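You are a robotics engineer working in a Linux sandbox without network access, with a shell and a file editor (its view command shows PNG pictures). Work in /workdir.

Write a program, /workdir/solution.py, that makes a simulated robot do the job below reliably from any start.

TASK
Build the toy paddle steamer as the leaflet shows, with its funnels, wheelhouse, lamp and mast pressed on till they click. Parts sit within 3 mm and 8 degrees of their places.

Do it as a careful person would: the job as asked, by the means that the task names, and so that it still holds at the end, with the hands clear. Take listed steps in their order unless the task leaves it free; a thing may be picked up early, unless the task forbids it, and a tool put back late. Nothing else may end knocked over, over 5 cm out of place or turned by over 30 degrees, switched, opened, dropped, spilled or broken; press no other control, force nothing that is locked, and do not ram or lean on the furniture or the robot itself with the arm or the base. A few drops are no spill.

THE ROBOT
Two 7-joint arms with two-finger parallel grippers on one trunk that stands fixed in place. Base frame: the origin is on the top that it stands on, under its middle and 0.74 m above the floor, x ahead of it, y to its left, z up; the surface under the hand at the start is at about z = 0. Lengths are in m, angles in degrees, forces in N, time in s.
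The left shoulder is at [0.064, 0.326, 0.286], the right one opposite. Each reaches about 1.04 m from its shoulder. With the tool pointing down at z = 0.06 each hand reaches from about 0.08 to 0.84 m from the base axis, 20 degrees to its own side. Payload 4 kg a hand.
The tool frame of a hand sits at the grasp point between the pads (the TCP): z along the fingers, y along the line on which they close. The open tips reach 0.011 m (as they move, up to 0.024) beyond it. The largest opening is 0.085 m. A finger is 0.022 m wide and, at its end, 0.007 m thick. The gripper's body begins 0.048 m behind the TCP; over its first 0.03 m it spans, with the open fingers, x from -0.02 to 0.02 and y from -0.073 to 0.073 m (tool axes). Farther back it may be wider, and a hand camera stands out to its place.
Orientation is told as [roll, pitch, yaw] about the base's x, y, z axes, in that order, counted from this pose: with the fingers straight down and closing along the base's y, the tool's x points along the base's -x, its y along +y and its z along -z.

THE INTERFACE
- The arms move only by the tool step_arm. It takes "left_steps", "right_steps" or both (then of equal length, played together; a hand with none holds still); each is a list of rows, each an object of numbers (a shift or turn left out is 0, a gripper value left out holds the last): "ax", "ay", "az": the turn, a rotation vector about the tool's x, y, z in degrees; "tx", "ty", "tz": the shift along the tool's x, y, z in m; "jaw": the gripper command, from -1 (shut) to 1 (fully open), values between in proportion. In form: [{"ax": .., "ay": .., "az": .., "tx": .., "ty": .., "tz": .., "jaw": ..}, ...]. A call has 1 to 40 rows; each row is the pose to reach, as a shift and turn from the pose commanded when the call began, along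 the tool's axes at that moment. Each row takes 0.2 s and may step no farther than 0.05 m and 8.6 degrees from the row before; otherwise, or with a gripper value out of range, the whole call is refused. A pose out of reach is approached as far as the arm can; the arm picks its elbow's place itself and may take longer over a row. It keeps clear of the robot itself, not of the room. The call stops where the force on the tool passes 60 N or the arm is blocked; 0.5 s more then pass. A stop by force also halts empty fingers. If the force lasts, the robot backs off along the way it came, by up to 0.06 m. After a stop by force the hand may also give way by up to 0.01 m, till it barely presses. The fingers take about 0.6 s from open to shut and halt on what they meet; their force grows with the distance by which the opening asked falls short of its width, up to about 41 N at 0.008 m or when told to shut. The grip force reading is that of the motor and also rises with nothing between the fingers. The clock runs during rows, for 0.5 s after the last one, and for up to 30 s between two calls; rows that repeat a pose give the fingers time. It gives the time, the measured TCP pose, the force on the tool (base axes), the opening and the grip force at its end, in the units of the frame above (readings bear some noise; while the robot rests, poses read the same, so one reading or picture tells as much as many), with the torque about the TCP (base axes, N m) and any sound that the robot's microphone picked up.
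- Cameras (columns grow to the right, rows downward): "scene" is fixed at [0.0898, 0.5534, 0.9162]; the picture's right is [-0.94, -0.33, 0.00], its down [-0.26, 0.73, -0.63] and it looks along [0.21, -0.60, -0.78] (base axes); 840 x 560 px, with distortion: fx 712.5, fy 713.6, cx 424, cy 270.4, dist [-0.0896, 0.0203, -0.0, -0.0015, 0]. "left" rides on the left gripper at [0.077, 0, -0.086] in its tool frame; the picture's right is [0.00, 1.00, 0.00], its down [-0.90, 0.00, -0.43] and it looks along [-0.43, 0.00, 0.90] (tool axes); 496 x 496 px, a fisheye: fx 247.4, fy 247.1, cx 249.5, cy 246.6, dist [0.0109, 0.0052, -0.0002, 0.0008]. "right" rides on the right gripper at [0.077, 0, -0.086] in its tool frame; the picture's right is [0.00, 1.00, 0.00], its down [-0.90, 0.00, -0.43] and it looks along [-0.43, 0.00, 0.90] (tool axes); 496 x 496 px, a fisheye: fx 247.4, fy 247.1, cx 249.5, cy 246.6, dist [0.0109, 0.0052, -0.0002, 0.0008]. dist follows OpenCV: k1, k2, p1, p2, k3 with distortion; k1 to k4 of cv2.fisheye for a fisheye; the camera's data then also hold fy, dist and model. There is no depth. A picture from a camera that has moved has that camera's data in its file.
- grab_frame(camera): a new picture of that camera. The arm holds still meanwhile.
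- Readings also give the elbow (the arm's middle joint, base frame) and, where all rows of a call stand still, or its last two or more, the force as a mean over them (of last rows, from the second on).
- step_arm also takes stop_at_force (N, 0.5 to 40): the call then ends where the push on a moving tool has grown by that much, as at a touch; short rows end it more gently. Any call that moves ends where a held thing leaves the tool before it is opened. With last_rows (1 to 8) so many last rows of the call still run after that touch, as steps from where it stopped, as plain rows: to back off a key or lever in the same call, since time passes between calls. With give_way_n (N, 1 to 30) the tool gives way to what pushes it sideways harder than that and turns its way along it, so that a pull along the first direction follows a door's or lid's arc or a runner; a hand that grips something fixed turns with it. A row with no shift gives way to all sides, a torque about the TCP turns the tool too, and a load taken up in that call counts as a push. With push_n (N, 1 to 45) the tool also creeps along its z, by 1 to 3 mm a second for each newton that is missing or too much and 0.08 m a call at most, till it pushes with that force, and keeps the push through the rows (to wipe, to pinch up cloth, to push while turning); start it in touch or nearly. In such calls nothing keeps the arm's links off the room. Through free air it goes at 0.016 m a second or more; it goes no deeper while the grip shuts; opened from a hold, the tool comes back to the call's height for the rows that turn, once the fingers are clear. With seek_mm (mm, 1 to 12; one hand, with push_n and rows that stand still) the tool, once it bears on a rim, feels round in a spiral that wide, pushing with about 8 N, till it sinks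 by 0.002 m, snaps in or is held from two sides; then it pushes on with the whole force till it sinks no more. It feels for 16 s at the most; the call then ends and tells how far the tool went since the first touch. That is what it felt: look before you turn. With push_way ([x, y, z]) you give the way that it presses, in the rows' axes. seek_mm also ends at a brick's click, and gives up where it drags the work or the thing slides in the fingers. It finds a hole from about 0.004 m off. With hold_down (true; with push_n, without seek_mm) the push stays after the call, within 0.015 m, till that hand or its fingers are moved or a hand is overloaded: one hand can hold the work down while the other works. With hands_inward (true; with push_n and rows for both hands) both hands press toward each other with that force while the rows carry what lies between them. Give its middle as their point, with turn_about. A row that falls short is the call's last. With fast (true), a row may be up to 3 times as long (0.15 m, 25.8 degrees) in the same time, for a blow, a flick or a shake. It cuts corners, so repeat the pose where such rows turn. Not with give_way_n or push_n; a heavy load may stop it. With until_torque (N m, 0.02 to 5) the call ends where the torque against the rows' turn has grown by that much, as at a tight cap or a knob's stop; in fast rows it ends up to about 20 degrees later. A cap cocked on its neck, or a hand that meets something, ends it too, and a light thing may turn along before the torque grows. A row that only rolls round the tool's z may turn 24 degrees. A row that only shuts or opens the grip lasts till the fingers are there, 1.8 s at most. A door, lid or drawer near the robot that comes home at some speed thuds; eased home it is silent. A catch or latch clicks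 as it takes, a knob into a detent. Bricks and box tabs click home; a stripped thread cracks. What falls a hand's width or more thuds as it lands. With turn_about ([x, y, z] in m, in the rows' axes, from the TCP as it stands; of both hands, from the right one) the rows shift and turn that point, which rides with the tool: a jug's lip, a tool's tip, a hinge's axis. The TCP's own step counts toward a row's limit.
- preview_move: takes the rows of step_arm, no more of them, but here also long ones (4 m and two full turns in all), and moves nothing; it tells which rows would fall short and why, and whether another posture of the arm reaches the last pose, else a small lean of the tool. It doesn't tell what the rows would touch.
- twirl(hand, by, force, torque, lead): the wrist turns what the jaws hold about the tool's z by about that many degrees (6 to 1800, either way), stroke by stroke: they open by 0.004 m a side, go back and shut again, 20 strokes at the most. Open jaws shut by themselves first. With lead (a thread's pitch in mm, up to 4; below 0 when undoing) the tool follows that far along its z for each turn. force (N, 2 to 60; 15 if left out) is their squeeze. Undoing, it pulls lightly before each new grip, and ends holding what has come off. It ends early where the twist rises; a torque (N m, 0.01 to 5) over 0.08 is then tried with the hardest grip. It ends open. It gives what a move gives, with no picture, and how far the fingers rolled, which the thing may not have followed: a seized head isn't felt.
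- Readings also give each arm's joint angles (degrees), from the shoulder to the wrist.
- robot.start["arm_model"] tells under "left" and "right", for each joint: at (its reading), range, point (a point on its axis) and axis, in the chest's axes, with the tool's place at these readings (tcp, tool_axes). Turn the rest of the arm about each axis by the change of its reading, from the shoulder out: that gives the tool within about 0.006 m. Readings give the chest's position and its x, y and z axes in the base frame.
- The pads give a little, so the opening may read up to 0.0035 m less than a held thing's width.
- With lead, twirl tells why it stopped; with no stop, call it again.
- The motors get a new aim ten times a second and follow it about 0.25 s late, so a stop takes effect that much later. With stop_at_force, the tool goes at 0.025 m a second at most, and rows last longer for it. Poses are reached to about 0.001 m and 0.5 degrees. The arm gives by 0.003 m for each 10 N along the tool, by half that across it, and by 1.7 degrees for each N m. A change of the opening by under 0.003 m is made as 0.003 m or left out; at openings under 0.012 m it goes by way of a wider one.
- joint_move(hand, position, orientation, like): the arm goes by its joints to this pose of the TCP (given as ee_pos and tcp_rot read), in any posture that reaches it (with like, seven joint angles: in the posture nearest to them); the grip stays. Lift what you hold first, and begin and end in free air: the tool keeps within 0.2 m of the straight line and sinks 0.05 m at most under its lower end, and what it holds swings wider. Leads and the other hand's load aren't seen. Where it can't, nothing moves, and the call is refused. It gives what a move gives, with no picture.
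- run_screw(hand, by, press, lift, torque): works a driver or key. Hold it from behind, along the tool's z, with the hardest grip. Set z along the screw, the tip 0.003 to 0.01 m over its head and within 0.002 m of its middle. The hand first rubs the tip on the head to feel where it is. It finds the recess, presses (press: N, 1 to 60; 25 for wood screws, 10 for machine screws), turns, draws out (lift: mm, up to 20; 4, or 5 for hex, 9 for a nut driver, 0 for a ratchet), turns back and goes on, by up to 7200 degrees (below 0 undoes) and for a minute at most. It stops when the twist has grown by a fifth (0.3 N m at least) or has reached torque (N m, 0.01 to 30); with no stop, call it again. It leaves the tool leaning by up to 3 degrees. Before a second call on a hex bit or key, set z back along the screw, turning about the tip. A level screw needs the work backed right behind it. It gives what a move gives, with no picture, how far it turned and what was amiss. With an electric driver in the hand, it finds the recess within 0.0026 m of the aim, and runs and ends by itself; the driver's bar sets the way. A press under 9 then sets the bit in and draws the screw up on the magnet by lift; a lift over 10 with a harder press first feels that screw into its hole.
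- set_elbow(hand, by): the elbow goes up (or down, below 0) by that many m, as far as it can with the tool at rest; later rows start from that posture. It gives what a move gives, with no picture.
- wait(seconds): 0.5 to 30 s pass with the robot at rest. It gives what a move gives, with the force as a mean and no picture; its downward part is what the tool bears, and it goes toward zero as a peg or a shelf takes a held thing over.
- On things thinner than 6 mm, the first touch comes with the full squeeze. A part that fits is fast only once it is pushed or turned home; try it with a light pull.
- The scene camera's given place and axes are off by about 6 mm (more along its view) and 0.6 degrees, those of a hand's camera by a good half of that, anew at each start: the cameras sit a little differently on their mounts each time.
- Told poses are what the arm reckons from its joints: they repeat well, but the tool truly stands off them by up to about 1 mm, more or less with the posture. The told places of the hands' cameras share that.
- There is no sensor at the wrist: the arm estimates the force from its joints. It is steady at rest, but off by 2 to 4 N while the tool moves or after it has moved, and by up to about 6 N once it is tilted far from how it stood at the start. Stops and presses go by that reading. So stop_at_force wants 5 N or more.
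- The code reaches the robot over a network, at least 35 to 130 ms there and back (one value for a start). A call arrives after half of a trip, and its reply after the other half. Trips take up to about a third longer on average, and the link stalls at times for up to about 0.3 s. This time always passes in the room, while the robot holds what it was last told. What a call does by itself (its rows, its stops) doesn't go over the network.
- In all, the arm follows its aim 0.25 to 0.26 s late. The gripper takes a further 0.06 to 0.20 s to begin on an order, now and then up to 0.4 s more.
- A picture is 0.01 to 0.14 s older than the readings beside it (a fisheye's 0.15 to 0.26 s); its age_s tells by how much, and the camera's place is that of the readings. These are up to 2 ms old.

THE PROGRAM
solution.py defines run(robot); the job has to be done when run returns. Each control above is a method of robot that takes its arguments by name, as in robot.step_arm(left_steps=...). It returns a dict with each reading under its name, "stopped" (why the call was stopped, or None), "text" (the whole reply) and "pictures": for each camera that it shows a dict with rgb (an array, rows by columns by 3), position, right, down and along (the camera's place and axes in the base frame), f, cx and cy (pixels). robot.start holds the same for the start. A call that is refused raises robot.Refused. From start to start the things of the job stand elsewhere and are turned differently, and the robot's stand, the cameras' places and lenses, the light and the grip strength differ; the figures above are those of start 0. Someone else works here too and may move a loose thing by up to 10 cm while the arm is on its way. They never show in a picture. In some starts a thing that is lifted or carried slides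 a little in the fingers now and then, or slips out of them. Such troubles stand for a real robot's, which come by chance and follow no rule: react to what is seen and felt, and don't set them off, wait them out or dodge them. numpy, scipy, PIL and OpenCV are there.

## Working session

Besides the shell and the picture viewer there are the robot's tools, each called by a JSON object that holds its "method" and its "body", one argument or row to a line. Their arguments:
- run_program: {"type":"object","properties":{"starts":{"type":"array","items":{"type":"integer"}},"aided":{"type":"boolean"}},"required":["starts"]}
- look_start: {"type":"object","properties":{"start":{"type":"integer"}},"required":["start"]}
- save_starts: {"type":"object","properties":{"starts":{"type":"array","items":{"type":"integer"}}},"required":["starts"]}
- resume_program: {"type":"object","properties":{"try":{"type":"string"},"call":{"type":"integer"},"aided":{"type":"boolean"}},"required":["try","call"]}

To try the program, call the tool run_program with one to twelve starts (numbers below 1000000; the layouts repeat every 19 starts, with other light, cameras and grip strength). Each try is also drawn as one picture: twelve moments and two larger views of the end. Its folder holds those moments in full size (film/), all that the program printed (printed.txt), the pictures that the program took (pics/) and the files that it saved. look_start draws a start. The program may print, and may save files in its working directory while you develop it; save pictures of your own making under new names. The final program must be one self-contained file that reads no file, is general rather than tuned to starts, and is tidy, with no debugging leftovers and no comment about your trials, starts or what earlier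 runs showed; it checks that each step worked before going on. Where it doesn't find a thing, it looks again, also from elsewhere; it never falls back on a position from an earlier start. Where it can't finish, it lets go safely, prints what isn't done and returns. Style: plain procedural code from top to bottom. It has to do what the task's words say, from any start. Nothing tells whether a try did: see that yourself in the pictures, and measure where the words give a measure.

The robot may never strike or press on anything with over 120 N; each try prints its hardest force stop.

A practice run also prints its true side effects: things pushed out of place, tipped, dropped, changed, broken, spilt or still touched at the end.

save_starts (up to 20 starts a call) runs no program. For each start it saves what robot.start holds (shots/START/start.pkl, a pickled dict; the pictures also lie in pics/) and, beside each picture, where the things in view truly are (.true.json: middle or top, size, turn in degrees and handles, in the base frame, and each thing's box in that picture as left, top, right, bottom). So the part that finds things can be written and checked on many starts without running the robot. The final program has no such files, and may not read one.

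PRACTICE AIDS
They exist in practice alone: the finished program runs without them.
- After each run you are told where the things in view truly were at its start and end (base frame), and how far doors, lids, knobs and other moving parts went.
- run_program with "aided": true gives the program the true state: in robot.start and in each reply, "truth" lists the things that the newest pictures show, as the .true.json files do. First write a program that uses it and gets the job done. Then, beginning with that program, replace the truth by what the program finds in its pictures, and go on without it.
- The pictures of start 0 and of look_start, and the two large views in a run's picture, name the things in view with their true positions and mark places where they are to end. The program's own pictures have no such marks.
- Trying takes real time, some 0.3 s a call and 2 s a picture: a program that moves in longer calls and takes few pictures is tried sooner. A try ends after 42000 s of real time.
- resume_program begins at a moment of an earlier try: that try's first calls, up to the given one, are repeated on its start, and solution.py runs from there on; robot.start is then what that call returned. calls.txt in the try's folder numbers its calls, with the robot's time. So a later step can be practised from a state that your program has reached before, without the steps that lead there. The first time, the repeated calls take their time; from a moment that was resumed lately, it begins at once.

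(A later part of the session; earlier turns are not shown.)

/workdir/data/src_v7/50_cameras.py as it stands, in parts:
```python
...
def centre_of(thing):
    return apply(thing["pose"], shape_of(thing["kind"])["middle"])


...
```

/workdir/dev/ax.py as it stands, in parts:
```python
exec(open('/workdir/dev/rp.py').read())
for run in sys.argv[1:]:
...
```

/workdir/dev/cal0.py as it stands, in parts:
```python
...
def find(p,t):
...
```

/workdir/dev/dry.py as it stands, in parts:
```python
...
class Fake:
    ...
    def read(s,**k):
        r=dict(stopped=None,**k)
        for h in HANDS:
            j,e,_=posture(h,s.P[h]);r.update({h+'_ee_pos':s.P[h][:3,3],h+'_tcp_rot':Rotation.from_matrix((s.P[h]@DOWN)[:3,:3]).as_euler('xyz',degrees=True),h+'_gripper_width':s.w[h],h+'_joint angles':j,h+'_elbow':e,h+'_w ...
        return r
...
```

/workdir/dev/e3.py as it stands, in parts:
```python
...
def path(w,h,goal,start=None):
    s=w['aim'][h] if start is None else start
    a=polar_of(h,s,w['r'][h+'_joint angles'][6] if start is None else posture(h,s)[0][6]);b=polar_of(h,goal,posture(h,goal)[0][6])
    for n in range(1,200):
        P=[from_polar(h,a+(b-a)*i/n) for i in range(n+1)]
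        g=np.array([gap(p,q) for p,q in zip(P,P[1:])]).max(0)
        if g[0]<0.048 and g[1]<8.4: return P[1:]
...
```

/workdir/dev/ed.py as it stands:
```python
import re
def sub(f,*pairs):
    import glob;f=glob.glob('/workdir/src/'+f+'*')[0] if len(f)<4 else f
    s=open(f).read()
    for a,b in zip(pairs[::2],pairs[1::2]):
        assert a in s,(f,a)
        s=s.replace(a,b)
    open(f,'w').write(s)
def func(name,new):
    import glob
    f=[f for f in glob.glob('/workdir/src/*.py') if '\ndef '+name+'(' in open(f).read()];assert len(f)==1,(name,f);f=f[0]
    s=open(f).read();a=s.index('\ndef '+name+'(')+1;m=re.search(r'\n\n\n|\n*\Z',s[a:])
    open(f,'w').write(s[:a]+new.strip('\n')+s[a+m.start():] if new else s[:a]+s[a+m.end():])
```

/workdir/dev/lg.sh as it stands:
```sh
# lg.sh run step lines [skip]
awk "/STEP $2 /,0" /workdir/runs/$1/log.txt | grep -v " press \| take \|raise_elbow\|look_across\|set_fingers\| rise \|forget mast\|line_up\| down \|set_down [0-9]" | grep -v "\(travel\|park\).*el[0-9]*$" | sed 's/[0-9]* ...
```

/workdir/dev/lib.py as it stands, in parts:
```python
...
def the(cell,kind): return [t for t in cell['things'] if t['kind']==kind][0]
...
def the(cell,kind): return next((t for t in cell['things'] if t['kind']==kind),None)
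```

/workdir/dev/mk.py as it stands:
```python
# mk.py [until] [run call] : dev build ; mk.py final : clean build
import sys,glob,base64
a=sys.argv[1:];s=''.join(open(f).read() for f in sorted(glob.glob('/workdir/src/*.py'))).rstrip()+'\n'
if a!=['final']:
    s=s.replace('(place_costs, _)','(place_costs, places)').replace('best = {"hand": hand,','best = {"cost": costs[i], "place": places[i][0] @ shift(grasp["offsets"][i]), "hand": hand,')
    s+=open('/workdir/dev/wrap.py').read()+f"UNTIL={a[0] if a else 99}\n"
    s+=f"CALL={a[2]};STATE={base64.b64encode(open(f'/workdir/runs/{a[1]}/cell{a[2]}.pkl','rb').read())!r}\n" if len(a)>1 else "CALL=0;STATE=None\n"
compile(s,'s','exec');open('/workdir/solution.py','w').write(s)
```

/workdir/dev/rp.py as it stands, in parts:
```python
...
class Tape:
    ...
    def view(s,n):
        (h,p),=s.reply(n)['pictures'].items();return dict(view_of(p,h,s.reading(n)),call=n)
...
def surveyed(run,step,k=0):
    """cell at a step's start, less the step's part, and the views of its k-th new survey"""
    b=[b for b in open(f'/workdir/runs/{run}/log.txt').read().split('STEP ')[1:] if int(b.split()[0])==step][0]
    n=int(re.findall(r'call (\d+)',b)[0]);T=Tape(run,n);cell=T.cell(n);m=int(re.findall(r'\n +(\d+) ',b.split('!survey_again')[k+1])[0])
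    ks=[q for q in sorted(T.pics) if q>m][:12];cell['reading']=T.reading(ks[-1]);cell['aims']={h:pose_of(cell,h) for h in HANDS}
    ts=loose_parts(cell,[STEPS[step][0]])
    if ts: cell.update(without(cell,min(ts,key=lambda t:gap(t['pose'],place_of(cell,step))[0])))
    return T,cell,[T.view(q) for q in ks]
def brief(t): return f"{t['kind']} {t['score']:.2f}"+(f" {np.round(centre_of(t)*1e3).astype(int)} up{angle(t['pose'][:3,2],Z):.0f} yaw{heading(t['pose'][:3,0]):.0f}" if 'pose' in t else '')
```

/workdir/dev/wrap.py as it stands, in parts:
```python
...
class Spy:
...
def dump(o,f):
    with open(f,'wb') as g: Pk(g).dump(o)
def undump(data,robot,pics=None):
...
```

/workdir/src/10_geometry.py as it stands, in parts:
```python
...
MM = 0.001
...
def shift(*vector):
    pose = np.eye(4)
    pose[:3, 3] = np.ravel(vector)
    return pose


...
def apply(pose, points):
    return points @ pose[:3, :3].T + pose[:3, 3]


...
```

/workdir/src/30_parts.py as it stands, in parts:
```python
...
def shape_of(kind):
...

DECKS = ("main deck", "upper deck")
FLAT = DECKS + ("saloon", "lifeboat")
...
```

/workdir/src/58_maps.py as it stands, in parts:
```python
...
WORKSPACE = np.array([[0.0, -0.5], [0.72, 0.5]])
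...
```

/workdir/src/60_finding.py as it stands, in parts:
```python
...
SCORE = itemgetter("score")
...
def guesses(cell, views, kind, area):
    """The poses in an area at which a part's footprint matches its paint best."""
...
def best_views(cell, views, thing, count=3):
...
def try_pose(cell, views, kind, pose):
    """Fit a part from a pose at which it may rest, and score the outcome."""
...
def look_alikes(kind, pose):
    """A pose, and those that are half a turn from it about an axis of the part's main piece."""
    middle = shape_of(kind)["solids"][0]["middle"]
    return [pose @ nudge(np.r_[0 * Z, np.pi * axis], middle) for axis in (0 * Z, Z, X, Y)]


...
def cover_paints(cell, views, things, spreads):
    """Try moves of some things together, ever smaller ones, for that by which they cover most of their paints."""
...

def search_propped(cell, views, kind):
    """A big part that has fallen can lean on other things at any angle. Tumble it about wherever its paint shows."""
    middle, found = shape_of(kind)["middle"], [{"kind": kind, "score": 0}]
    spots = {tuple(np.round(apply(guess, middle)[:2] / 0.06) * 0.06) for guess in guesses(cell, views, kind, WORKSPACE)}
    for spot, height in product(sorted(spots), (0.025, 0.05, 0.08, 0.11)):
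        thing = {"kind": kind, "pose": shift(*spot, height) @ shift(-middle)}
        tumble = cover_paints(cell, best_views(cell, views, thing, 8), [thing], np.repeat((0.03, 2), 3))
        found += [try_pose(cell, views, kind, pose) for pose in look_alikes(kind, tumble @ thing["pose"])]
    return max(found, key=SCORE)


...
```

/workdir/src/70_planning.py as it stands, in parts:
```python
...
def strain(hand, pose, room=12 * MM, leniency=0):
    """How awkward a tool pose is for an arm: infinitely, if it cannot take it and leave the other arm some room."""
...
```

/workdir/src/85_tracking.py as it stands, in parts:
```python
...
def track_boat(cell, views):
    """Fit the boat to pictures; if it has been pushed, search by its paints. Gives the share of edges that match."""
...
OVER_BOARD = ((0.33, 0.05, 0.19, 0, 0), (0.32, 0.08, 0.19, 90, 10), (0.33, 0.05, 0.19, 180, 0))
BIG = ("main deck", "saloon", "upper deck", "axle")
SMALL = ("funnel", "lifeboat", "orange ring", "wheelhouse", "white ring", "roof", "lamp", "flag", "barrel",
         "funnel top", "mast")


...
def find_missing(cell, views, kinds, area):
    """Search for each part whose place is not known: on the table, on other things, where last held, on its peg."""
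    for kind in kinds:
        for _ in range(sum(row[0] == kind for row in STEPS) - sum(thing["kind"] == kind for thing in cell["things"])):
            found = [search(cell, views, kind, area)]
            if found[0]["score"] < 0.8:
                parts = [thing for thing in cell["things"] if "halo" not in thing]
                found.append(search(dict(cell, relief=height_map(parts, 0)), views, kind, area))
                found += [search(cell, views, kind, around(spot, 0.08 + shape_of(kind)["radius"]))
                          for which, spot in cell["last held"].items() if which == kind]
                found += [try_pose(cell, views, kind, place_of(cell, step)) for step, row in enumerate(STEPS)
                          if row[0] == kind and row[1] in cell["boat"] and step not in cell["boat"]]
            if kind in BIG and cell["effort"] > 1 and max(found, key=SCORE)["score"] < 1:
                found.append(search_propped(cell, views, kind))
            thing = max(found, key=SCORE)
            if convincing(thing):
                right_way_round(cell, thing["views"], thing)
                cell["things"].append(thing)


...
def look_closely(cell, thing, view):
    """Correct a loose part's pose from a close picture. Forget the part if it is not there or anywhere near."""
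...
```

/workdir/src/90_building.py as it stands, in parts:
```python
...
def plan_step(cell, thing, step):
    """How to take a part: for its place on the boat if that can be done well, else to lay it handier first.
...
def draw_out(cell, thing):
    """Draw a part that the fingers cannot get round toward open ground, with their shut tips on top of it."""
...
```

{"method": "resume_program", "body": {
  "try": "036_start140",
  "call": 341
}}

```text
start 140: the program ran to its end; ended at 1658 s after 265 calls; force stops 0; side effects: none; picture: runs/038_start140/film.png
truly, at the start (base frame, m): paddle wheel axle middle [0.218, 0.177, 0.033], turned -81.0 degrees; main deck middle [0.455, -0.025, 0.025], turned -90.0 degrees; boat saloon middle [0.25, -0.02, 0.022], turned -90.0 degrees; upper deck middle [0.272, -0.307, 0.018], turned -151.0 degrees; funnel top middle [0.32, 0.285, 0.015], turned 43.0 degrees; funnel top middle [0.64, -0.313, 0.006], turned -173.0 degrees; wheelhouse roof middle [0.385, 0.347, 0.011], turned 41.0 degrees; lifeboat middle [0.255, -0.132, 0.016], turned -173.0 degrees; lifebuoy ring middle [0.255, 0.11, 0.014], turned -90.0 degrees; lifebuoy ring middle [0.34, -0.213, 0.014], turned 11.0 degrees; cargo barrel middle [0.431, -0.378, 0.019], turned -91.0 degrees; boat flag middle [0.501, -0.333, 0.019], turned 101.0 degrees; boat funnel middle [0.378, 0.149, 0.021], turned -88.0 degrees; boat funnel middle [0.461, -0.21, 0.021], turned 102.0 degrees; boat wheelhouse middle [0.487, 0.166, 0.024], turned 108.0 degrees; boat lamp middle [0.273, 0.338, 0.017], turned -60.0 degrees
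truly, at the end (base frame, m): paddle wheel axle middle [0.357, -0.005, 0.041], turned -91.0 degrees; main deck middle [0.356, -0.023, 0.065], turned -90.0 degrees; boat saloon middle [0.356, -0.003, 0.072], turned -90.0 degrees; upper deck middle [0.356, -0.003, 0.094], turned -90.0 degrees; funnel top middle [0.356, 0.018, 0.137], turned 37.0 degrees; funnel top middle [0.356, -0.026, 0.137], turned 7.0 degrees; wheelhouse roof middle [0.356, -0.059, 0.125], turned -166.0 degrees; lifeboat middle [0.303, -0.048, 0.024], turned -54.0 degrees; lifebuoy ring middle [0.255, 0.11, 0.014], turned -90.0 degrees; lifebuoy ring middle [0.34, -0.213, 0.014], turned 11.0 degrees; cargo barrel middle [0.431, -0.378, 0.019], turned -91.0 degrees; boat flag middle [0.501, -0.333, 0.019], turned 101.0 degrees; boat funnel middle [0.356, 0.018, 0.117], turned -164.0 degrees; boat funnel middle [0.356, -0.026, 0.117], turned -135.0 degrees; boat wheelhouse middle [0.356, -0.059, 0.116], turned -89.0 degrees; boat lamp middle [0.273, 0.338, 0.017], turned -60.0 degrees
Not done: lifeboat not fitted, lamp not fitted, orange ring not fitted, white ring not fitted, barrel not fitted, mast not fitted, flag not fitted
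```

```bash
cd /workdir; bash dev/lg.sh 037_start144 17 200 | grep -v None | head -40;  bash dev/lg.sh 038_start140 11 200 | grep -v None | head -30
```

```text
STEP 17 flag call 538 MB 82
 !survey_again
 found 0s 
 found 6s flag 0.96 [ 468 -210 16] 97
 plan flag (3.68, 'right', 32, 12, 3) 3.4s
 close 579 True 0.77 [ 468.6 -210.2 15.4] moved [-0.1 -0.1 0. ] [ 2.6 0.3 -1.3]
 plan flag (3.45, 'right', 32, 14, 3) 3.1s
 !way flag [ 5.1 15.2 98.7]
 !set_down flag
 588 r let_go 4 [ 360.3 -220.9 89.7] F [ 0. 1. -2.] w25.2
 plan flag (6.09, 'right', 26, 47, 45) 12.3s
 !way flag [-25.3 -6.4 96.5]
 close 592 True 0.9 [ 365.1 -220.1 13.6] moved [-0.4 0.1 -0. ] [-0.2 -1.3 -0. ]
 plan flag (5.49, 'right', 26, 47, 45) 12.4s
 !way flag [-25.4 -5.8 96.5]
 !set_down flag
 601 r let_go 4 [ 373.8 -248.2 85.9] F [-3. 0. -1.] w18.8
 plan flag (1.28, 'right', 26, 8, 8) 0.8s
 close 604 True 1.02 [ 364.1 -219.7 19.1] moved [-0.7 0.5 0. ] [-0. -0. -0.4]
 plan flag (0.79, 'right', 26, 8, 8) 0.6s
 held True 1.0 m 0.81 hull [-0. 0.2 -0. ] [0. 0. 0.1] slid [ 0.9 0. -0.6] [0.4 0.1 2.1] off [ 0.6 0.8 -31.8] [0. 0.1 2. ]
 short 0.5
 aside [130.6 0.1] yaws [-89.7, -89.6, -90.1]
 622 r let_go 4 [ 305.9 -134.9 197.8] F [ 2. -0. -0.] w19.2
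 seen flag True True 0.96 hull [-0. 0. -0.] [-0. 0. -0.] off [-0.3 0.3 -0.4] [0.2 0.4 0.3]
STEP 0 hull call 626 MB 249
 axle offset 0.8 632
STEP 11 lifeboat call 341 MB 82
 !survey_again
 found 0s 
 found 52s lifeboat 0.61 [304 -50 20] 90; mast 0.80 [ 455 -280 50] 0
 plan lifeboat (4.38, 'left', 55, 15, 15) 10.5s
 !way lifeboat [-22.2 -13.3 96.6]
 close 384 True 0.71 [311.3 -43.7 15.5] moved [-11. -1.9 16.1] [28. 86.8 28. ]
 !draw_out lifeboat
 !forget lifeboat
 !survey_again
 found 0s 
 found 52s lifeboat 0.70 [306 -51 20] 90; mast 0.82 [ 455 -280 50] 0
 plan lifeboat (4.1, 'left', 62, 15, 15) 9.6s
 !way lifeboat [-25. -6.6 96.6]
 close 426 True 0.57 [306.3 -46.2 20. ] moved [ 0. -1.6 3.8] [20. -0. -0.]
 !draw_out lifeboat
 !forget lifeboat
 !survey_again
 found 0s 
 found 38s lifeboat 0.66 [306 -51 20] 90
 plan lifeboat (4.64, 'left', 62, 15, 15) 12.2s
 !way lifeboat [-25.2 -5.9 96.6]
 close 469 True 0.59 [310.7 -44.7 15.5] moved [-11. 3. -1.3] [21.3 88.2 21.3]
 !draw_out lifeboat
 !forget lifeboat
 !survey_again
 found 0s 
 found 31s lifeboat 0.73 [308 -56 20] 90
 plan lifeboat (5.11, 'left', 62, 15, 15) 12.4s
 !way lifeboat [-25.1 -6.4 96.6]
```

```bash
cd /workdir && cat > /tmp/t.py <<'EOF'
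exec(open('/workdir/dev/rp.py').read())
def tumble(cell,views,kind,spot):
    shape=shape_of(kind);thing={'kind':kind,'pose':shift(spot-shape['middle'])}
    m=cover_paints(cell,best_views(cell,views,thing,8),[thing],np.repeat((min(.03,shape['radius']/3),2),3))
    return max([try_pose(cell,views,kind,p) for p in look_alikes(kind,m@thing['pose'])],key=SCORE)
for k in map(int,sys.argv[1:]):
    T,cell,V=surveyed('036_start140',11,k);cell['effort']=2;track_boat(cell,V)
    for e in (2,3,4):
        cell['effort']=e;t0=time.time();t=tumble(cell,V,'lifeboat',np.array([.308,-.054,.02]));print(k,brief(t),t['pose'][2,:3],f'{time.time()-t0:.0f}s',flush=True)
    if k==0:
        cell['things'].append(t);dump(cell,'/workdir/data/life140.pkl');p=plan_step(cell,t,11)
EOF
export OMP_NUM_THREADS=1; (python /tmp/t.py 0 > /tmp/o1 2>&1 &  python /tmp/t.py 1 2 3 > /tmp/o2 2>&1; wait); cat /tmp/o1 /tmp/o2 | sed 's/  */ /g' | uniq -w 20 -c
```

```text
      1 0 lifeboat 0.92 [304 -48 23] up89 yaw124 [ 0.8 -0.6 0. ] 2s
      1 0 lifeboat 0.90 [304 -48 24] up89 yaw-56 [-0.8 0.6 0. ] 2s
      1 0 lifeboat 0.92 [304 -48 24] up89 yaw124 [ 0.8 -0.6 0. ] 2s
     26  plan lifeboat None 2.1s
      3 1 lifeboat 0.96 [304 -48 24] up89 yaw124 [ 0.8 -0.6 0. ] 3s
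      1 2 lifeboat 0.84 [302 -49 24] up82 yaw-68 [-0.8 0.6 0.1] 2s
      1 2 lifeboat 0.83 [302 -49 24] up82 yaw111 [ 0.8 -0.6 0.1] 2s
      1 2 lifeboat 0.83 [303 -49 24] up82 yaw112 [ 0.8 -0.6 0.1] 2s
      1 3 lifeboat 0.88 [306 -51 27] up90 yaw-56 [-0.9 0.4 0. ] 1s
      1 3 lifeboat 1.00 [304 -48 24] up90 yaw-54 [-0.8 0.6 -0. ] 1s
      1 3 lifeboat 0.85 [305 -49 26] up91 yaw124 [ 0.9 0.5 -0. ] 1s
```

```bash
cd /workdir && cat > /tmp/e.py <<'EOF'
import sys;sys.path.insert(0,'/workdir/dev')
from ed import *
func('search_propped','''
def search_propped(cell, views, best):
    """A part that has fallen can lean on other things at any angle, so tumble it about to better the best find.

    A small part is tried where that find is, and a big one wherever its paint shows.
    """
    kind, shape, found = best["kind"], shape_of(best["kind"]), [best]
    if kind in BIG:
        spots = {tuple(np.round(apply(guess, shape["middle"])[:2] / 0.06) * 0.06)
                 for guess in guesses(cell, views, kind, WORKSPACE)}
        centres = [np.r_[spot, height] for spot, height in product(sorted(spots), (0.025, 0.05, 0.08, 0.11))]
    else:
        centres = [centre_of(best) + height * MM * Z for height in (0, 4, 8) if best["score"] > 0.3]
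    spreads = np.repeat((0.03 if kind in BIG else 0.008, 2), 3)
    for centre in centres:
        thing = {"kind": kind, "pose": shift(centre - shape["middle"])}
        tumble = cover_paints(cell, best_views(cell, views, thing, 8), [thing], spreads)
        for pose in look_alikes(kind, tumble @ thing["pose"]):
            found.append(try_pose(cell, views, kind, pose))
            found[-1]["score"] -= 0.1 * (kind in SMALL)
    return max(found, key=SCORE)
''')
sub('85','''            if kind in BIG and cell["effort"] > 1 and max(found, key=SCORE)["score"] < 1:
                found.append(search_propped(cell, views, kind))
            thing = max(found, key=SCORE)
''','''            thing = max(found, key=SCORE)
            if cell["effort"] > 1 and thing["score"] < (1 if kind in BIG else 0.8):
                thing = search_propped(cell, views, thing)
''')
B='''BIG = ("main deck", "saloon", "upper deck", "axle")
SMALL = ("funnel", "lifeboat", "orange ring", "wheelhouse", "white ring", "roof", "lamp", "flag", "barrel",
         "funnel top", "mast")
'''
sub('85',B,'');sub('30','DECKS = (',B+'DECKS = (')
EOF
python /tmp/e.py; cat > /tmp/t.py <<'EOF'
exec(open('/workdir/dev/rp.py').read())
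cell=undump(open('/workdir/data/life140.pkl','rb').read(),None);t=the(cell,'lifeboat')
def travel(cell,h,p,o): print('travel',h,p[:3,3]*1e3,p[:3,2],p[:3,0],strain(h,p));return True
def move(cell,h,ps,*a,**k): print('move',ps[-1][:3,3]*1e3-ps[0][:3,3]*1e3*(len(ps)>1))
draw_out(cell,t)
T=Tape('036_start140',0)
for n in (384,426):
    c=dict(cell);t0=dict(t);c['robot']=Spy(T,n);look_closely(c,t,T.view(n));t.update(t0)
EOF
python /tmp/t.py
```

```text
  !draw_out lifeboat
travel left [297.5 -51.9  95.3] [ 0.6  0.3 -0.8] [-0.7 -0.4 -0.6] 1.5983152575985986
move [297.5 -51.9  60.3]
move [-34.6 -20.    0. ]
move [380.5 472.1 290.2]
  close 384 True 1.3 [304.5 -47.5  23.7] moved [ 0.4  0.1 -1. ] [-1.  -2.5 -0.2]
  close 426 True 1.25 [304.8 -47.6  23.7] moved [ 0.3 -0.2 -1.3] [-1.2 -2.9  0.1]
```

```bash
cd /workdir && df -h . | tail -1; free -g | head -2; rm -rf runs/037*/pics runs/038*/pics; python dev/mk.py && echo "DROPS=5;ALWAYS={16,17}" >> solution.py && cp -r src data/src_v8
```

```text
/dev/vda        252G  3.0G   79G   4% /
               total        used        free      shared  buff/cache   available
Mem:               3           0           3           0           0           3
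```

{"method": "run_program", "body": {
  "starts": [150,151,152,153,154,155,156,157,158,159,160,161]
}}

```text
start 150: the program ran to its end; ended at 1554 s after 539 calls; force stops 0; side effects: none; picture: runs/039_start150/film.png
truly, at the start (base frame, m): paddle wheel axle middle [0.16, 0.212, 0.037], turned -5.0 degrees; main deck middle [0.405, -0.025, 0.025], turned -90.0 degrees; boat saloon middle [0.22, -0.023, 0.022], turned 98.0 degrees; upper deck middle [0.284, -0.321, 0.018], turned -17.0 degrees; funnel top middle [0.547, 0.306, 0.006], turned 164.0 degrees; funnel top middle [0.447, -0.349, 0.015], turned -52.0 degrees; wheelhouse roof middle [0.251, 0.278, 0.014], turned 80.0 degrees; lifeboat middle [0.205, -0.155, 0.016], turned -90.0 degrees; lifebuoy ring middle [0.3, 0.173, 0.014], turned -176.0 degrees; lifebuoy ring middle [0.382, -0.209, 0.014], turned 149.0 degrees; cargo barrel middle [0.498, -0.269, 0.01], turned 52.0 degrees; boat flag middle [0.248, -0.408, 0.01], turned 15.0 degrees; boat funnel middle [0.397, 0.151, 0.021], turned -2.0 degrees; boat funnel middle [0.335, -0.22, 0.032], turned -90.0 degrees; boat wheelhouse middle [0.341, 0.234, 0.024], turned -12.0 degrees; boat lamp middle [0.251, 0.37, 0.008], turned -137.0 degrees
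truly, at the end (base frame, m): paddle wheel axle middle [0.306, -0.005, 0.041], turned -90.0 degrees; main deck middle [0.306, -0.024, 0.065], turned -90.0 degrees; boat saloon middle [0.306, -0.006, 0.072], turned 90.0 degrees; upper deck middle [0.275, -0.31, 0.018], turned 0.0 degrees; funnel top middle [0.547, 0.306, 0.006], turned 164.0 degrees; funnel top middle [0.447, -0.349, 0.015], turned -52.0 degrees; wheelhouse roof middle [0.251, 0.278, 0.014], turned 80.0 degrees; lifeboat middle [0.205, -0.155, 0.016], turned -90.0 degrees; lifebuoy ring middle [0.3, 0.173, 0.014], turned -176.0 degrees; lifebuoy ring middle [0.382, -0.209, 0.014], turned 149.0 degrees; cargo barrel middle [0.498, -0.269, 0.01], turned 52.0 degrees; boat flag middle [0.248, -0.408, 0.01], turned 15.0 degrees; boat funnel middle [0.397, 0.151, 0.021], turned -2.0 degrees; boat funnel middle [0.335, -0.22, 0.032], turned -90.0 degrees; boat wheelhouse middle [0.341, 0.234, 0.024], turned -12.0 degrees; boat lamp middle [0.251, 0.37, 0.008], turned -137.0 degrees
Not done: upper deck not fitted, funnel not fitted, funnel not fitted, funnel top not fitted, funnel top not fitted, wheelhouse not fitted, roof not fitted, lifeboat not fitted, lamp not fitted, orange ring not fitted, white ring not fitted, barrel not fitted, mast not fitted, flag not fitted

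start 151: the program ran to its end; ended at 4397 s after 597 calls; force stops 0; side effects: none; picture: runs/039_start151/film.png
truly, at the start (base frame, m): paddle wheel axle middle [0.158, 0.209, 0.033], turned -133.0 degrees; main deck middle [0.405, -0.025, 0.025], turned -90.0 degrees; boat saloon middle [0.2, -0.02, 0.022], turned -90.0 degrees; upper deck middle [0.192, -0.343, 0.018], turned 49.0 degrees; funnel top middle [0.447, 0.345, 0.012], turned -40.0 degrees; funnel top middle [0.499, -0.397, 0.006], turned 152.0 degrees; wheelhouse roof middle [0.216, 0.318, 0.014], turned -73.0 degrees; lifeboat middle [0.199, -0.227, 0.016], turned 42.0 degrees; lifebuoy ring middle [0.205, 0.11, 0.014], turned -90.0 degrees; lifebuoy ring middle [0.385, -0.217, 0.014], turned -57.0 degrees; cargo barrel middle [0.373, -0.408, 0.01], turned -9.0 degrees; boat flag middle [0.514, -0.284, 0.01], turned -2.0 degrees; boat funnel middle [0.328, 0.173, 0.021], turned -73.0 degrees; boat funnel middle [0.335, -0.22, 0.032], turned -90.0 degrees; boat wheelhouse middle [0.291, 0.227, 0.024], turned -119.0 degrees; boat lamp middle [0.293, 0.377, 0.008], turned 127.0 degrees
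truly, at the end (base frame, m): paddle wheel axle middle [0.329, -0.018, 0.059], turned 82.0 degrees; main deck middle [0.366, 0.005, 0.074], turned -100.0 degrees; boat saloon middle [0.2, -0.02, 0.022], turned -90.0 degrees; upper deck middle [0.192, -0.343, 0.018], turned 49.0 degrees; funnel top middle [0.448, 0.346, 0.012], turned -40.0 degrees; funnel top middle [0.499, -0.397, 0.006], turned 152.0 degrees; wheelhouse roof middle [0.216, 0.318, 0.014], turned -73.0 degrees; lifebuoy ring middle [0.205, 0.11, 0.014], turned -90.0 degrees; lifebuoy ring middle [0.385, -0.217, 0.014], turned -57.0 degrees; cargo barrel middle [0.373, -0.408, 0.01], turned -9.0 degrees; boat flag middle [0.514, -0.284, 0.01], turned -2.0 degrees; boat funnel middle [0.328, 0.173, 0.021], turned -73.0 degrees; boat funnel middle [0.335, -0.22, 0.032], turned -90.0 degrees; boat wheelhouse middle [0.291, 0.227, 0.024], turned -119.0 degrees; boat lamp middle [0.293, 0.377, 0.008], turned 127.0 degrees; boat mast middle [0.405, -0.28, 0.051], turned -90.0 degrees
Not done: main deck not fitted, saloon not fitted, upper deck not fitted, funnel not fitted, funnel not fitted, funnel top not fitted, funnel top not fitted, wheelhouse not fitted, roof not fitted, lifeboat not fitted, lamp not fitted, orange ring not fitted, white ring not fitted, barrel not fitted, mast not fitted, flag not fitted

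start 152: the program ran to its end; ended at 2128 s after 843 calls; force stops 0; side effects: none; picture: runs/039_start152/film.png
truly, at the start (base frame, m): paddle wheel axle middle [0.271, 0.216, 0.037], turned 93.0 degrees; main deck middle [0.455, -0.025, 0.025], turned -90.0 degrees; boat saloon middle [0.25, -0.02, 0.022], turned -90.0 degrees; upper deck middle [0.231, -0.327, 0.018], turned 115.0 degrees; funnel top middle [0.465, 0.363, 0.006], turned 30.0 degrees; funnel top middle [0.383, -0.247, 0.015], turned -78.0 degrees; wheelhouse roof middle [0.219, 0.289, 0.014], turned -124.0 degrees; lifeboat middle [0.269, -0.144, 0.016], turned 53.0 degrees; lifebuoy ring middle [0.284, 0.103, 0.014], turned 102.0 degrees; lifebuoy ring middle [0.328, -0.199, 0.014], turned -55.0 degrees; cargo barrel middle [0.384, -0.379, 0.019], turned 125.0 degrees; boat flag middle [0.313, -0.328, 0.019], turned -86.0 degrees; boat funnel middle [0.41, 0.18, 0.021], turned -31.0 degrees; boat funnel middle [0.415, -0.199, 0.021], turned 114.0 degrees; boat wheelhouse middle [0.434, 0.238, 0.024], turned -168.0 degrees; boat lamp middle [0.491, 0.138, 0.017], turned 159.0 degrees
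truly, at the end (base frame, m): paddle wheel axle middle [0.355, -0.002, 0.041], turned 90.0 degrees; main deck middle [0.355, -0.022, 0.065], turned -90.0 degrees; boat saloon middle [0.354, -0.002, 0.072], turned -90.0 degrees; upper deck middle [0.354, -0.003, 0.094], turned -90.0 degrees; funnel top middle [0.354, -0.025, 0.137], turned -120.0 degrees; funnel top middle [0.353, 0.019, 0.137], turned -91.0 degrees; wheelhouse roof middle [0.354, -0.058, 0.125], turned -14.0 degrees; lifeboat middle [0.353, 0.052, 0.101], turned 91.0 degrees; lifebuoy ring middle [0.353, 0.089, 0.064], turned 17.0 degrees; lifebuoy ring middle [0.353, 0.089, 0.073], turned 118.0 degrees; cargo barrel middle [0.356, -0.1, 0.069], turned 45.0 degrees; boat flag middle [0.356, -0.121, 0.129], turned -89.0 degrees; boat funnel middle [0.354, 0.019, 0.117], turned -16.0 degrees; boat funnel middle [0.355, -0.025, 0.117], turned -134.0 degrees; boat wheelhouse middle [0.354, -0.059, 0.116], turned -90.0 degrees; boat lamp middle [0.354, -0.059, 0.139], turned 92.0 degrees
The steamer is built.

start 153: the program ran to its end; ended at 2286 s after 926 calls; force stops 0; side effects: none; picture: runs/039_start153/film.png
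truly, at the start (base frame, m): paddle wheel axle middle [0.29, 0.221, 0.037], turned 81.0 degrees; main deck middle [0.455, -0.025, 0.025], turned -90.0 degrees; boat saloon middle [0.25, -0.02, 0.022], turned -90.0 degrees; upper deck middle [0.209, -0.366, 0.018], turned 17.0 degrees; funnel top middle [0.351, 0.347, 0.012], turned 33.0 degrees; funnel top middle [0.14, -0.243, 0.006], turned -123.0 degrees; wheelhouse roof middle [0.212, 0.304, 0.014], turned -76.0 degrees; lifeboat middle [0.255, -0.155, 0.016], turned -90.0 degrees; lifebuoy ring middle [0.246, -0.113, 0.014], turned 24.0 degrees; lifebuoy ring middle [0.43, -0.227, 0.014], turned 161.0 degrees; cargo barrel middle [0.579, -0.299, 0.01], turned 160.0 degrees; boat flag middle [0.495, -0.338, 0.019], turned -63.0 degrees; boat funnel middle [0.462, 0.143, 0.021], turned -63.0 degrees; boat funnel middle [0.385, -0.22, 0.032], turned -90.0 degrees; boat wheelhouse middle [0.384, 0.203, 0.024], turned 99.0 degrees; boat lamp middle [0.448, 0.363, 0.008], turned 23.0 degrees
truly, at the end (base frame, m): paddle wheel axle middle [0.355, -0.003, 0.041], turned 91.0 degrees; main deck middle [0.354, -0.023, 0.065], turned -89.0 degrees; boat saloon middle [0.354, -0.003, 0.072], turned -89.0 degrees; upper deck middle [0.354, -0.004, 0.094], turned -89.0 degrees; funnel top middle [0.354, 0.017, 0.137], turned -101.0 degrees; funnel top middle [0.355, -0.027, 0.137], turned 79.0 degrees; wheelhouse roof middle [0.354, -0.059, 0.125], turned 22.0 degrees; lifeboat middle [0.353, 0.052, 0.101], turned -89.0 degrees; lifebuoy ring middle [0.352, 0.088, 0.064], turned -105.0 degrees; lifebuoy ring middle [0.352, 0.088, 0.073], turned -16.0 degrees; cargo barrel middle [0.356, -0.1, 0.069], turned -156.0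 degrees; boat flag middle [0.355, -0.121, 0.129], turned -89.0 degrees; boat funnel middle [0.354, 0.018, 0.117], turned -15.0 degrees; boat funnel middle [0.355, -0.026, 0.117], turned -42.0 degrees; boat wheelhouse middle [0.355, -0.06, 0.116], turned -89.0 degrees; boat lamp middle [0.355, -0.06, 0.139], turned 71.0 degrees
The steamer is built.

start 154: the program ran to its end; ended at 2066 s after 821 calls; force stops 0; side effects: none; picture: runs/039_start154/film.png
truly, at the start (base frame, m): paddle wheel axle middle [0.287, 0.212, 0.037], turned 105.0 degrees; main deck middle [0.405, -0.025, 0.025], turned -90.0 degrees; boat saloon middle [0.2, -0.02, 0.022], turned -90.0 degrees; upper deck middle [0.196, -0.345, 0.018], turned -145.0 degrees; funnel top middle [0.562, 0.345, 0.006], turned 47.0 degrees; funnel top middle [0.31, -0.384, 0.013], turned -7.0 degrees; wheelhouse roof middle [0.471, 0.298, 0.009], turned 73.0 degrees; lifeboat middle [0.226, -0.137, 0.016], turned -104.0 degrees; lifebuoy ring middle [0.205, 0.11, 0.014], turned -90.0 degrees; lifebuoy ring middle [0.296, -0.195, 0.014], turned -82.0 degrees; cargo barrel middle [0.498, -0.26, 0.01], turned -113.0 degrees; boat flag middle [0.171, -0.199, 0.019], turned -72.0 degrees; boat funnel middle [0.379, 0.169, 0.021], turned -159.0 degrees; boat funnel middle [0.387, -0.205, 0.021], turned -78.0 degrees; boat wheelhouse middle [0.391, 0.248, 0.024], turned -141.0 degrees; boat lamp middle [0.265, 0.318, 0.017], turned 155.0 degrees
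truly, at the end (base frame, m): paddle wheel axle middle [0.306, -0.004, 0.041], turned 89.0 degrees; main deck middle [0.305, -0.025, 0.065], turned -89.0 degrees; boat saloon middle [0.306, -0.004, 0.072], turned -90.0 degrees; upper deck middle [0.306, -0.004, 0.094], turned -90.0 degrees; funnel top middle [0.305, -0.027, 0.137], turned 2.0 degrees; funnel top middle [0.304, 0.017, 0.137], turned 140.0 degrees; wheelhouse roof middle [0.307, -0.06, 0.125], turned 1.0 degrees; lifeboat middle [0.306, 0.052, 0.101], turned 89.0 degrees; lifebuoy ring middle [0.304, 0.087, 0.073], turned 91.0 degrees; cargo barrel middle [0.306, -0.102, 0.069], turned -99.0 degrees; boat flag middle [0.306, -0.123, 0.129], turned -91.0 degrees; boat funnel middle [0.305, 0.017, 0.117], turned -108.0 degrees; boat funnel middle [0.305, -0.027, 0.117], turned -2.0 degrees; boat wheelhouse middle [0.306, -0.06, 0.116], turned -90.0 degrees; boat lamp middle [0.306, -0.06, 0.139], turned -62.0 degrees; boat mast middle [0.306, -0.136, 0.101], turned -38.0 degrees
The steamer is built.

start 155: the program ran to its end; ended at 2397 s after 1006 calls; force stops 0; side effects: none; picture: runs/039_start155/film.png
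truly, at the start (base frame, m): paddle wheel axle middle [0.182, 0.216, 0.033], turned -59.0 degrees; main deck middle [0.455, -0.025, 0.025], turned -90.0 degrees; boat saloon middle [0.25, -0.02, 0.022], turned -90.0 degrees; upper deck middle [0.259, -0.33, 0.018], turned 158.0 degrees; funnel top middle [0.362, 0.328, 0.015], turned 148.0 degrees; funnel top middle [0.24, -0.245, 0.015], turned -141.0 degrees; wheelhouse roof middle [0.398, 0.205, 0.014], turned -31.0 degrees; lifeboat middle [0.255, -0.155, 0.016], turned -90.0 degrees; lifebuoy ring middle [0.284, 0.161, 0.014], turned 27.0 degrees; lifebuoy ring middle [0.39, -0.212, 0.014], turned 73.0 degrees; cargo barrel middle [0.489, -0.368, 0.019], turned 70.0 degrees; boat flag middle [0.574, -0.349, 0.01], turned -119.0 degrees; boat funnel middle [0.454, 0.144, 0.021], turned -150.0 degrees; boat funnel middle [0.253, -0.117, 0.021], turned 1.0 degrees; boat wheelhouse middle [0.59, 0.245, 0.015], turned -16.0 degrees; boat lamp middle [0.497, 0.285, 0.017], turned 132.0 degrees
truly, at the end (base frame, m): paddle wheel axle middle [0.356, -0.003, 0.041], turned -91.0 degrees; main deck middle [0.355, -0.023, 0.065], turned -90.0 degrees; boat saloon middle [0.355, -0.003, 0.072], turned -91.0 degrees; upper deck middle [0.355, -0.003, 0.094], turned -91.0 degrees; funnel top middle [0.355, -0.026, 0.137], turned -171.0 degrees; funnel top middle [0.354, 0.018, 0.137], turned 140.0 degrees; wheelhouse roof middle [0.354, -0.059, 0.125], turned 41.0 degrees; lifeboat middle [0.356, 0.053, 0.101], turned -90.0 degrees; lifebuoy ring middle [0.356, 0.088, 0.064], turned -29.0 degrees; lifebuoy ring middle [0.356, 0.089, 0.073], turned 157.0 degrees; cargo barrel middle [0.355, -0.1, 0.069], turned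 157.0 degrees; boat flag middle [0.354, -0.121, 0.129], turned -90.0 degrees; boat funnel middle [0.355, -0.026, 0.117], turned 91.0 degrees; boat funnel middle [0.355, 0.018, 0.117], turned -151.0 degrees; boat wheelhouse middle [0.354, -0.059, 0.116], turned -91.0 degrees; boat lamp middle [0.354, -0.059, 0.139], turned 90.0 degrees
The steamer is built.

start 156: the program ran to its end; ended at 2061 s after 833 calls; force stops 0; side effects: none; picture: runs/039_start156/film.png
truly, at the start (base frame, m): paddle wheel axle middle [0.109, 0.199, 0.028], turned -162.0 degrees; main deck middle [0.455, -0.025, 0.025], turned -90.0 degrees; boat saloon middle [0.25, -0.02, 0.022], turned -90.0 degrees; upper deck middle [0.226, -0.318, 0.018], turned -3.0 degrees; funnel top middle [0.385, 0.197, 0.015], turned 26.0 degrees; funnel top middle [0.503, -0.29, 0.015], turned -106.0 degrees; wheelhouse roof middle [0.226, 0.339, 0.014], turned -20.0 degrees; lifeboat middle [0.255, -0.155, 0.016], turned -90.0 degrees; lifebuoy ring middle [0.293, 0.173, 0.014], turned 112.0 degrees; lifebuoy ring middle [0.32, -0.22, 0.014], turned -90.0 degrees; cargo barrel middle [0.545, -0.364, 0.01], turned -114.0 degrees; boat flag middle [0.162, -0.237, 0.01], turned 27.0 degrees; boat funnel middle [0.413, 0.15, 0.021], turned -144.0 degrees; boat funnel middle [0.425, -0.181, 0.021], turned -163.0 degrees; boat wheelhouse middle [0.342, 0.311, 0.024], turned -155.0 degrees; boat lamp middle [0.556, 0.267, 0.008], turned -18.0 degrees
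truly, at the end (base frame, m): paddle wheel axle middle [0.355, -0.006, 0.041], turned 89.0 degrees; main deck middle [0.356, -0.024, 0.065], turned -90.0 degrees; boat saloon middle [0.356, -0.004, 0.072], turned -90.0 degrees; upper deck middle [0.356, -0.004, 0.094], turned -90.0 degrees; funnel top middle [0.354, 0.017, 0.137], turned -1.0 degrees; funnel top middle [0.355, -0.027, 0.137], turned -52.0 degrees; wheelhouse roof middle [0.356, -0.06, 0.125], turned 70.0 degrees; lifeboat middle [0.356, 0.052, 0.101], turned -91.0 degrees; lifebuoy ring middle [0.357, 0.087, 0.064], turned 55.0 degrees; lifebuoy ring middle [0.357, 0.087, 0.073], turned 85.0 degrees; cargo barrel middle [0.356, -0.102, 0.069], turned 165.0 degrees; boat flag middle [0.356, -0.122, 0.129], turned -90.0 degrees; boat funnel middle [0.355, 0.017, 0.117], turned -28.0 degrees; boat funnel middle [0.355, -0.027, 0.117], turned -165.0 degrees; boat wheelhouse middle [0.355, -0.06, 0.116], turned 89.0 degrees; boat lamp middle [0.355, -0.06, 0.139], turned 67.0 degrees
The steamer is built.

start 157: the program ran to its end; ended at 1509 s after 596 calls; force stops 0; side effects: none; picture: runs/039_start157/film.png
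truly, at the start (base frame, m): paddle wheel axle middle [0.23, 0.195, 0.037], turned -90.0 degrees; main deck middle [0.405, -0.025, 0.025], turned -90.0 degrees; boat saloon middle [0.216, -0.028, 0.022], turned -103.0 degrees; upper deck middle [0.239, -0.331, 0.018], turned -92.0 degrees; funnel top middle [0.434, 0.346, 0.012], turned -42.0 degrees; funnel top middle [0.519, -0.265, 0.006], turned -102.0 degrees; wheelhouse roof middle [0.408, 0.25, 0.014], turned 61.0 degrees; lifeboat middle [0.235, -0.205, 0.016], turned 80.0 degrees; lifebuoy ring middle [0.197, 0.08, 0.014], turned 60.0 degrees; lifebuoy ring middle [0.382, -0.192, 0.014], turned -11.0 degrees; cargo barrel middle [0.38, -0.351, 0.019], turned -121.0 degrees; boat flag middle [0.379, -0.4, 0.01], turned 31.0 degrees; boat funnel middle [0.365, 0.153, 0.021], turned -100.0 degrees; boat funnel middle [0.297, -0.203, 0.021], turned 62.0 degrees; boat wheelhouse middle [0.133, 0.274, 0.019], turned -180.0 degrees; boat lamp middle [0.339, 0.369, 0.008], turned -153.0 degrees
truly, at the end (base frame, m): paddle wheel axle middle [0.305, -0.005, 0.041], turned -90.0 degrees; main deck middle [0.304, -0.026, 0.065], turned -90.0 degrees; boat saloon middle [0.305, -0.005, 0.072], turned 90.0 degrees; upper deck middle [0.304, -0.006, 0.094], turned -90.0 degrees; funnel top middle [0.305, 0.017, 0.137], turned -20.0 degrees; funnel top middle [0.349, -0.064, 0.021], turned 73.0 degrees; wheelhouse roof middle [0.408, 0.25, 0.014], turned 61.0 degrees; lifeboat middle [0.235, -0.205, 0.016], turned 81.0 degrees; lifebuoy ring middle [0.197, 0.08, 0.014], turned 60.0 degrees; lifebuoy ring middle [0.382, -0.192, 0.014], turned -11.0 degrees; cargo barrel middle [0.38, -0.351, 0.019], turned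 -120.0 degrees; boat flag middle [0.379, -0.4, 0.01], turned 31.0 degrees; boat funnel middle [0.305, 0.017, 0.117], turned 0.0 degrees; boat funnel middle [0.305, -0.027, 0.117], turned -171.0 degrees; boat wheelhouse middle [0.133, 0.274, 0.019], turned -180.0 degrees; boat lamp middle [0.339, 0.369, 0.008], turned -153.0 degrees
Not done: funnel top not fitted, wheelhouse not fitted, roof not fitted, lifeboat not fitted, lamp not fitted, orange ring not fitted, white ring not fitted, barrel not fitted, mast not fitted, flag not fitted

start 158: the program ran to its end; ended at 2013 s after 831 calls; force stops 0; side effects: none; picture: runs/039_start158/film.png
truly, at the start (base frame, m): paddle wheel axle middle [0.41, 0.234, 0.037], turned 89.0 degrees; main deck middle [0.405, -0.025, 0.025], turned -90.0 degrees; boat saloon middle [0.201, -0.053, 0.022], turned 65.0 degrees; upper deck middle [0.164, -0.311, 0.018], turned -86.0 degrees; funnel top middle [0.061, 0.239, 0.006], turned -137.0 degrees; funnel top middle [0.27, -0.375, 0.015], turned 138.0 degrees; wheelhouse roof middle [0.416, 0.335, 0.014], turned -152.0 degrees; lifeboat middle [0.205, -0.155, 0.016], turned -90.0 degrees; lifebuoy ring middle [0.264, 0.144, 0.014], turned -100.0 degrees; lifebuoy ring middle [0.27, -0.22, 0.014], turned -90.0 degrees; cargo barrel middle [0.448, -0.274, 0.019], turned -143.0 degrees; boat flag middle [0.376, -0.359, 0.019], turned 108.0 degrees; boat funnel middle [0.405, 0.18, 0.032], turned -90.0 degrees; boat funnel middle [0.362, -0.208, 0.021], turned -36.0 degrees; boat wheelhouse middle [0.287, 0.364, 0.015], turned 102.0 degrees; boat lamp middle [0.247, 0.234, 0.017], turned -132.0 degrees
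truly, at the end (base frame, m): paddle wheel axle middle [0.306, 0.003, 0.041], turned -81.0 degrees; main deck middle [0.308, -0.016, 0.065], turned -80.0 degrees; boat saloon middle [0.305, 0.004, 0.072], turned -81.0 degrees; upper deck middle [0.305, 0.003, 0.094], turned -81.0 degrees; funnel top middle [0.309, -0.018, 0.137], turned 156.0 degrees; funnel top middle [0.301, 0.025, 0.137], turned 160.0 degrees; wheelhouse roof middle [0.314, -0.052, 0.125], turned -150.0 degrees; lifeboat middle [0.295, 0.059, 0.101], turned -81.0 degrees; lifebuoy ring middle [0.289, 0.094, 0.064], turned -142.0 degrees; lifebuoy ring middle [0.289, 0.094, 0.073], turned 67.0 degrees; cargo barrel middle [0.321, -0.093, 0.069], turned 129.0 degrees; boat flag middle [0.325, -0.112, 0.129], turned -80.0 degrees; boat funnel middle [0.302, 0.026, 0.117], turned -133.0 degrees; boat funnel middle [0.309, -0.018, 0.117], turned -170.0 degrees; boat wheelhouse middle [0.314, -0.052, 0.116], turned -80.0 degrees; boat lamp middle [0.314, -0.052, 0.139], turned -93.0 degrees
The steamer is built.

start 159: the program ran to its end; ended at 1017 s after 398 calls; force stops 0; side effects: none; picture: runs/039_start159/film.png
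truly, at the start (base frame, m): paddle wheel axle middle [0.218, 0.177, 0.033], turned -81.0 degrees; main deck middle [0.455, -0.025, 0.025], turned -90.0 degrees; boat saloon middle [0.25, -0.02, 0.022], turned -90.0 degrees; upper deck middle [0.272, -0.307, 0.018], turned -151.0 degrees; funnel top middle [0.32, 0.285, 0.015], turned 43.0 degrees; funnel top middle [0.64, -0.313, 0.006], turned -173.0 degrees; wheelhouse roof middle [0.385, 0.347, 0.011], turned 41.0 degrees; lifeboat middle [0.255, -0.132, 0.016], turned -173.0 degrees; lifebuoy ring middle [0.255, 0.11, 0.014], turned -90.0 degrees; lifebuoy ring middle [0.34, -0.213, 0.014], turned 11.0 degrees; cargo barrel middle [0.431, -0.378, 0.019], turned -91.0 degrees; boat flag middle [0.501, -0.333, 0.019], turned 101.0 degrees; boat funnel middle [0.378, 0.149, 0.021], turned -88.0 degrees; boat funnel middle [0.461, -0.21, 0.021], turned 102.0 degrees; boat wheelhouse middle [0.487, 0.166, 0.024], turned 108.0 degrees; boat lamp middle [0.273, 0.338, 0.017], turned -60.0 degrees
truly, at the end (base frame, m): paddle wheel axle middle [0.359, -0.005, 0.043], turned -94.0 degrees; main deck middle [0.393, -0.032, 0.057], turned -90.0 degrees; boat saloon middle [0.25, -0.021, 0.022], turned -90.0 degrees; upper deck middle [0.272, -0.307, 0.018], turned -151.0 degrees; funnel top middle [0.32, 0.285, 0.015], turned 43.0 degrees; funnel top middle [0.64, -0.313, 0.006], turned -173.0 degrees; wheelhouse roof middle [0.385, 0.347, 0.011], turned 41.0 degrees; lifeboat middle [0.255, -0.132, 0.016], turned -173.0 degrees; lifebuoy ring middle [0.317, 0.195, 0.014], turned 164.0 degrees; lifebuoy ring middle [0.34, -0.213, 0.014], turned 11.0 degrees; cargo barrel middle [0.431, -0.378, 0.019], turned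 -91.0 degrees; boat flag middle [0.501, -0.333, 0.019], turned 101.0 degrees; boat funnel middle [0.378, 0.149, 0.021], turned -88.0 degrees; boat funnel middle [0.461, -0.21, 0.021], turned 102.0 degrees; boat wheelhouse middle [0.487, 0.166, 0.024], turned 108.0 degrees; boat lamp middle [0.273, 0.338, 0.017], turned -60.0 degrees
Not done: main deck not fitted, saloon not fitted, upper deck not fitted, funnel not fitted, funnel not fitted, funnel top not fitted, funnel top not fitted, wheelhouse not fitted, roof not fitted, lifeboat not fitted, lamp not fitted, orange ring not fitted, white ring not fitted, barrel not fitted, mast not fitted, flag not fitted

start 160: the program ran to its end; ended at 2372 s after 916 calls; force stops 0; side effects: none; picture: runs/039_start160/film.png
truly, at the start (base frame, m): paddle wheel axle middle [0.201, 0.202, 0.037], turned 55.0 degrees; main deck middle [0.405, -0.025, 0.025], turned -90.0 degrees; boat saloon middle [0.2, -0.02, 0.022], turned -90.0 degrees; upper deck middle [0.24, -0.331, 0.018], turned 110.0 degrees; funnel top middle [0.523, 0.256, 0.006], turned 33.0 degrees; funnel top middle [0.377, -0.385, 0.013], turned 128.0 degrees; wheelhouse roof middle [0.199, 0.318, 0.014], turned 147.0 degrees; lifeboat middle [0.205, -0.155, 0.016], turned -90.0 degrees; lifebuoy ring middle [0.226, 0.082, 0.014], turned 118.0 degrees; lifebuoy ring middle [0.237, -0.212, 0.014], turned 4.0 degrees; cargo barrel middle [0.454, -0.297, 0.019], turned 136.0 degrees; boat flag middle [0.508, -0.287, 0.01], turned -7.0 degrees; boat funnel middle [0.355, 0.162, 0.021], turned -60.0 degrees; boat funnel middle [0.374, -0.214, 0.021], turned 164.0 degrees; boat wheelhouse middle [0.335, 0.229, 0.024], turned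 76.0 degrees; boat lamp middle [0.254, 0.355, 0.008], turned 172.0 degrees
truly, at the end (base frame, m): paddle wheel axle middle [0.306, -0.002, 0.041], turned 89.0 degrees; main deck middle [0.304, -0.022, 0.065], turned -90.0 degrees; boat saloon middle [0.305, -0.002, 0.072], turned -89.0 degrees; upper deck middle [0.305, -0.002, 0.094], turned -89.0 degrees; funnel top middle [0.304, 0.019, 0.137], turned 85.0 degrees; funnel top middle [0.304, -0.025, 0.137], turned 82.0 degrees; wheelhouse roof middle [0.306, -0.058, 0.125], turned -119.0 degrees; lifeboat middle [0.303, 0.054, 0.101], turned 91.0 degrees; lifebuoy ring middle [0.304, 0.09, 0.064], turned 15.0 degrees; lifebuoy ring middle [0.304, 0.09, 0.073], turned 176.0 degrees; cargo barrel middle [0.306, -0.099, 0.069], turned 41.0 degrees; boat flag middle [0.306, -0.12, 0.129], turned -90.0 degrees; boat funnel middle [0.305, 0.02, 0.117], turned -15.0 degrees; boat funnel middle [0.305, -0.024, 0.117], turned 127.0 degrees; boat wheelhouse middle [0.306, -0.058, 0.116], turned -89.0 degrees; boat lamp middle [0.306, -0.058, 0.139], turned -35.0 degrees
The steamer is built.

start 161: the program ran to its end; ended at 2116 s after 850 calls; force stops 0; side effects: none; picture: runs/039_start161/film.png
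truly, at the start (base frame, m): paddle wheel axle middle [0.23, 0.195, 0.037], turned -90.0 degrees; main deck middle [0.405, -0.025, 0.025], turned -90.0 degrees; boat saloon middle [0.205, 0.017, 0.022], turned 102.0 degrees; upper deck middle [0.14, -0.243, 0.016], turned -180.0 degrees; funnel top middle [0.521, 0.245, 0.006], turned 120.0 degrees; funnel top middle [0.447, -0.329, 0.015], turned -90.0 degrees; wheelhouse roof middle [0.224, 0.335, 0.014], turned 71.0 degrees; lifeboat middle [0.401, -0.223, 0.016], turned 49.0 degrees; lifebuoy ring middle [0.205, 0.11, 0.014], turned -90.0 degrees; lifebuoy ring middle [0.259, -0.23, 0.014], turned -131.0 degrees; cargo barrel middle [0.174, -0.119, 0.019], turned -93.0 degrees; boat flag middle [0.339, -0.403, 0.01], turned 177.0 degrees; boat funnel middle [0.337, 0.146, 0.021], turned -92.0 degrees; boat funnel middle [0.346, -0.198, 0.021], turned 156.0 degrees; boat wheelhouse middle [0.36, 0.247, 0.024], turned 149.0 degrees; boat lamp middle [0.451, 0.247, 0.017], turned 62.0 degrees
truly, at the end (base frame, m): paddle wheel axle middle [0.306, -0.004, 0.041], turned -92.0 degrees; main deck middle [0.306, -0.023, 0.065], turned -90.0 degrees; boat saloon middle [0.306, -0.003, 0.072], turned -90.0 degrees; upper deck middle [0.306, -0.003, 0.094], turned -90.0 degrees; funnel top middle [0.305, 0.018, 0.137], turned -3.0 degrees; funnel top middle [0.305, -0.026, 0.137], turned -47.0 degrees; wheelhouse roof middle [0.307, -0.059, 0.125], turned 169.0 degrees; lifeboat middle [0.306, 0.053, 0.101], turned 90.0 degrees; lifebuoy ring middle [0.306, 0.088, 0.064], turned -108.0 degrees; lifebuoy ring middle [0.306, 0.088, 0.073], turned 91.0 degrees; cargo barrel middle [0.307, -0.101, 0.069], turned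 131.0 degrees; boat flag middle [0.306, -0.122, 0.129], turned -91.0 degrees; boat funnel middle [0.305, 0.018, 0.117], turned -150.0 degrees; boat funnel middle [0.305, -0.026, 0.117], turned 148.0 degrees; boat wheelhouse middle [0.306, -0.059, 0.116], turned -90.0 degrees; boat lamp middle [0.306, -0.059, 0.139], turned 69.0 degrees
The steamer is built.
```

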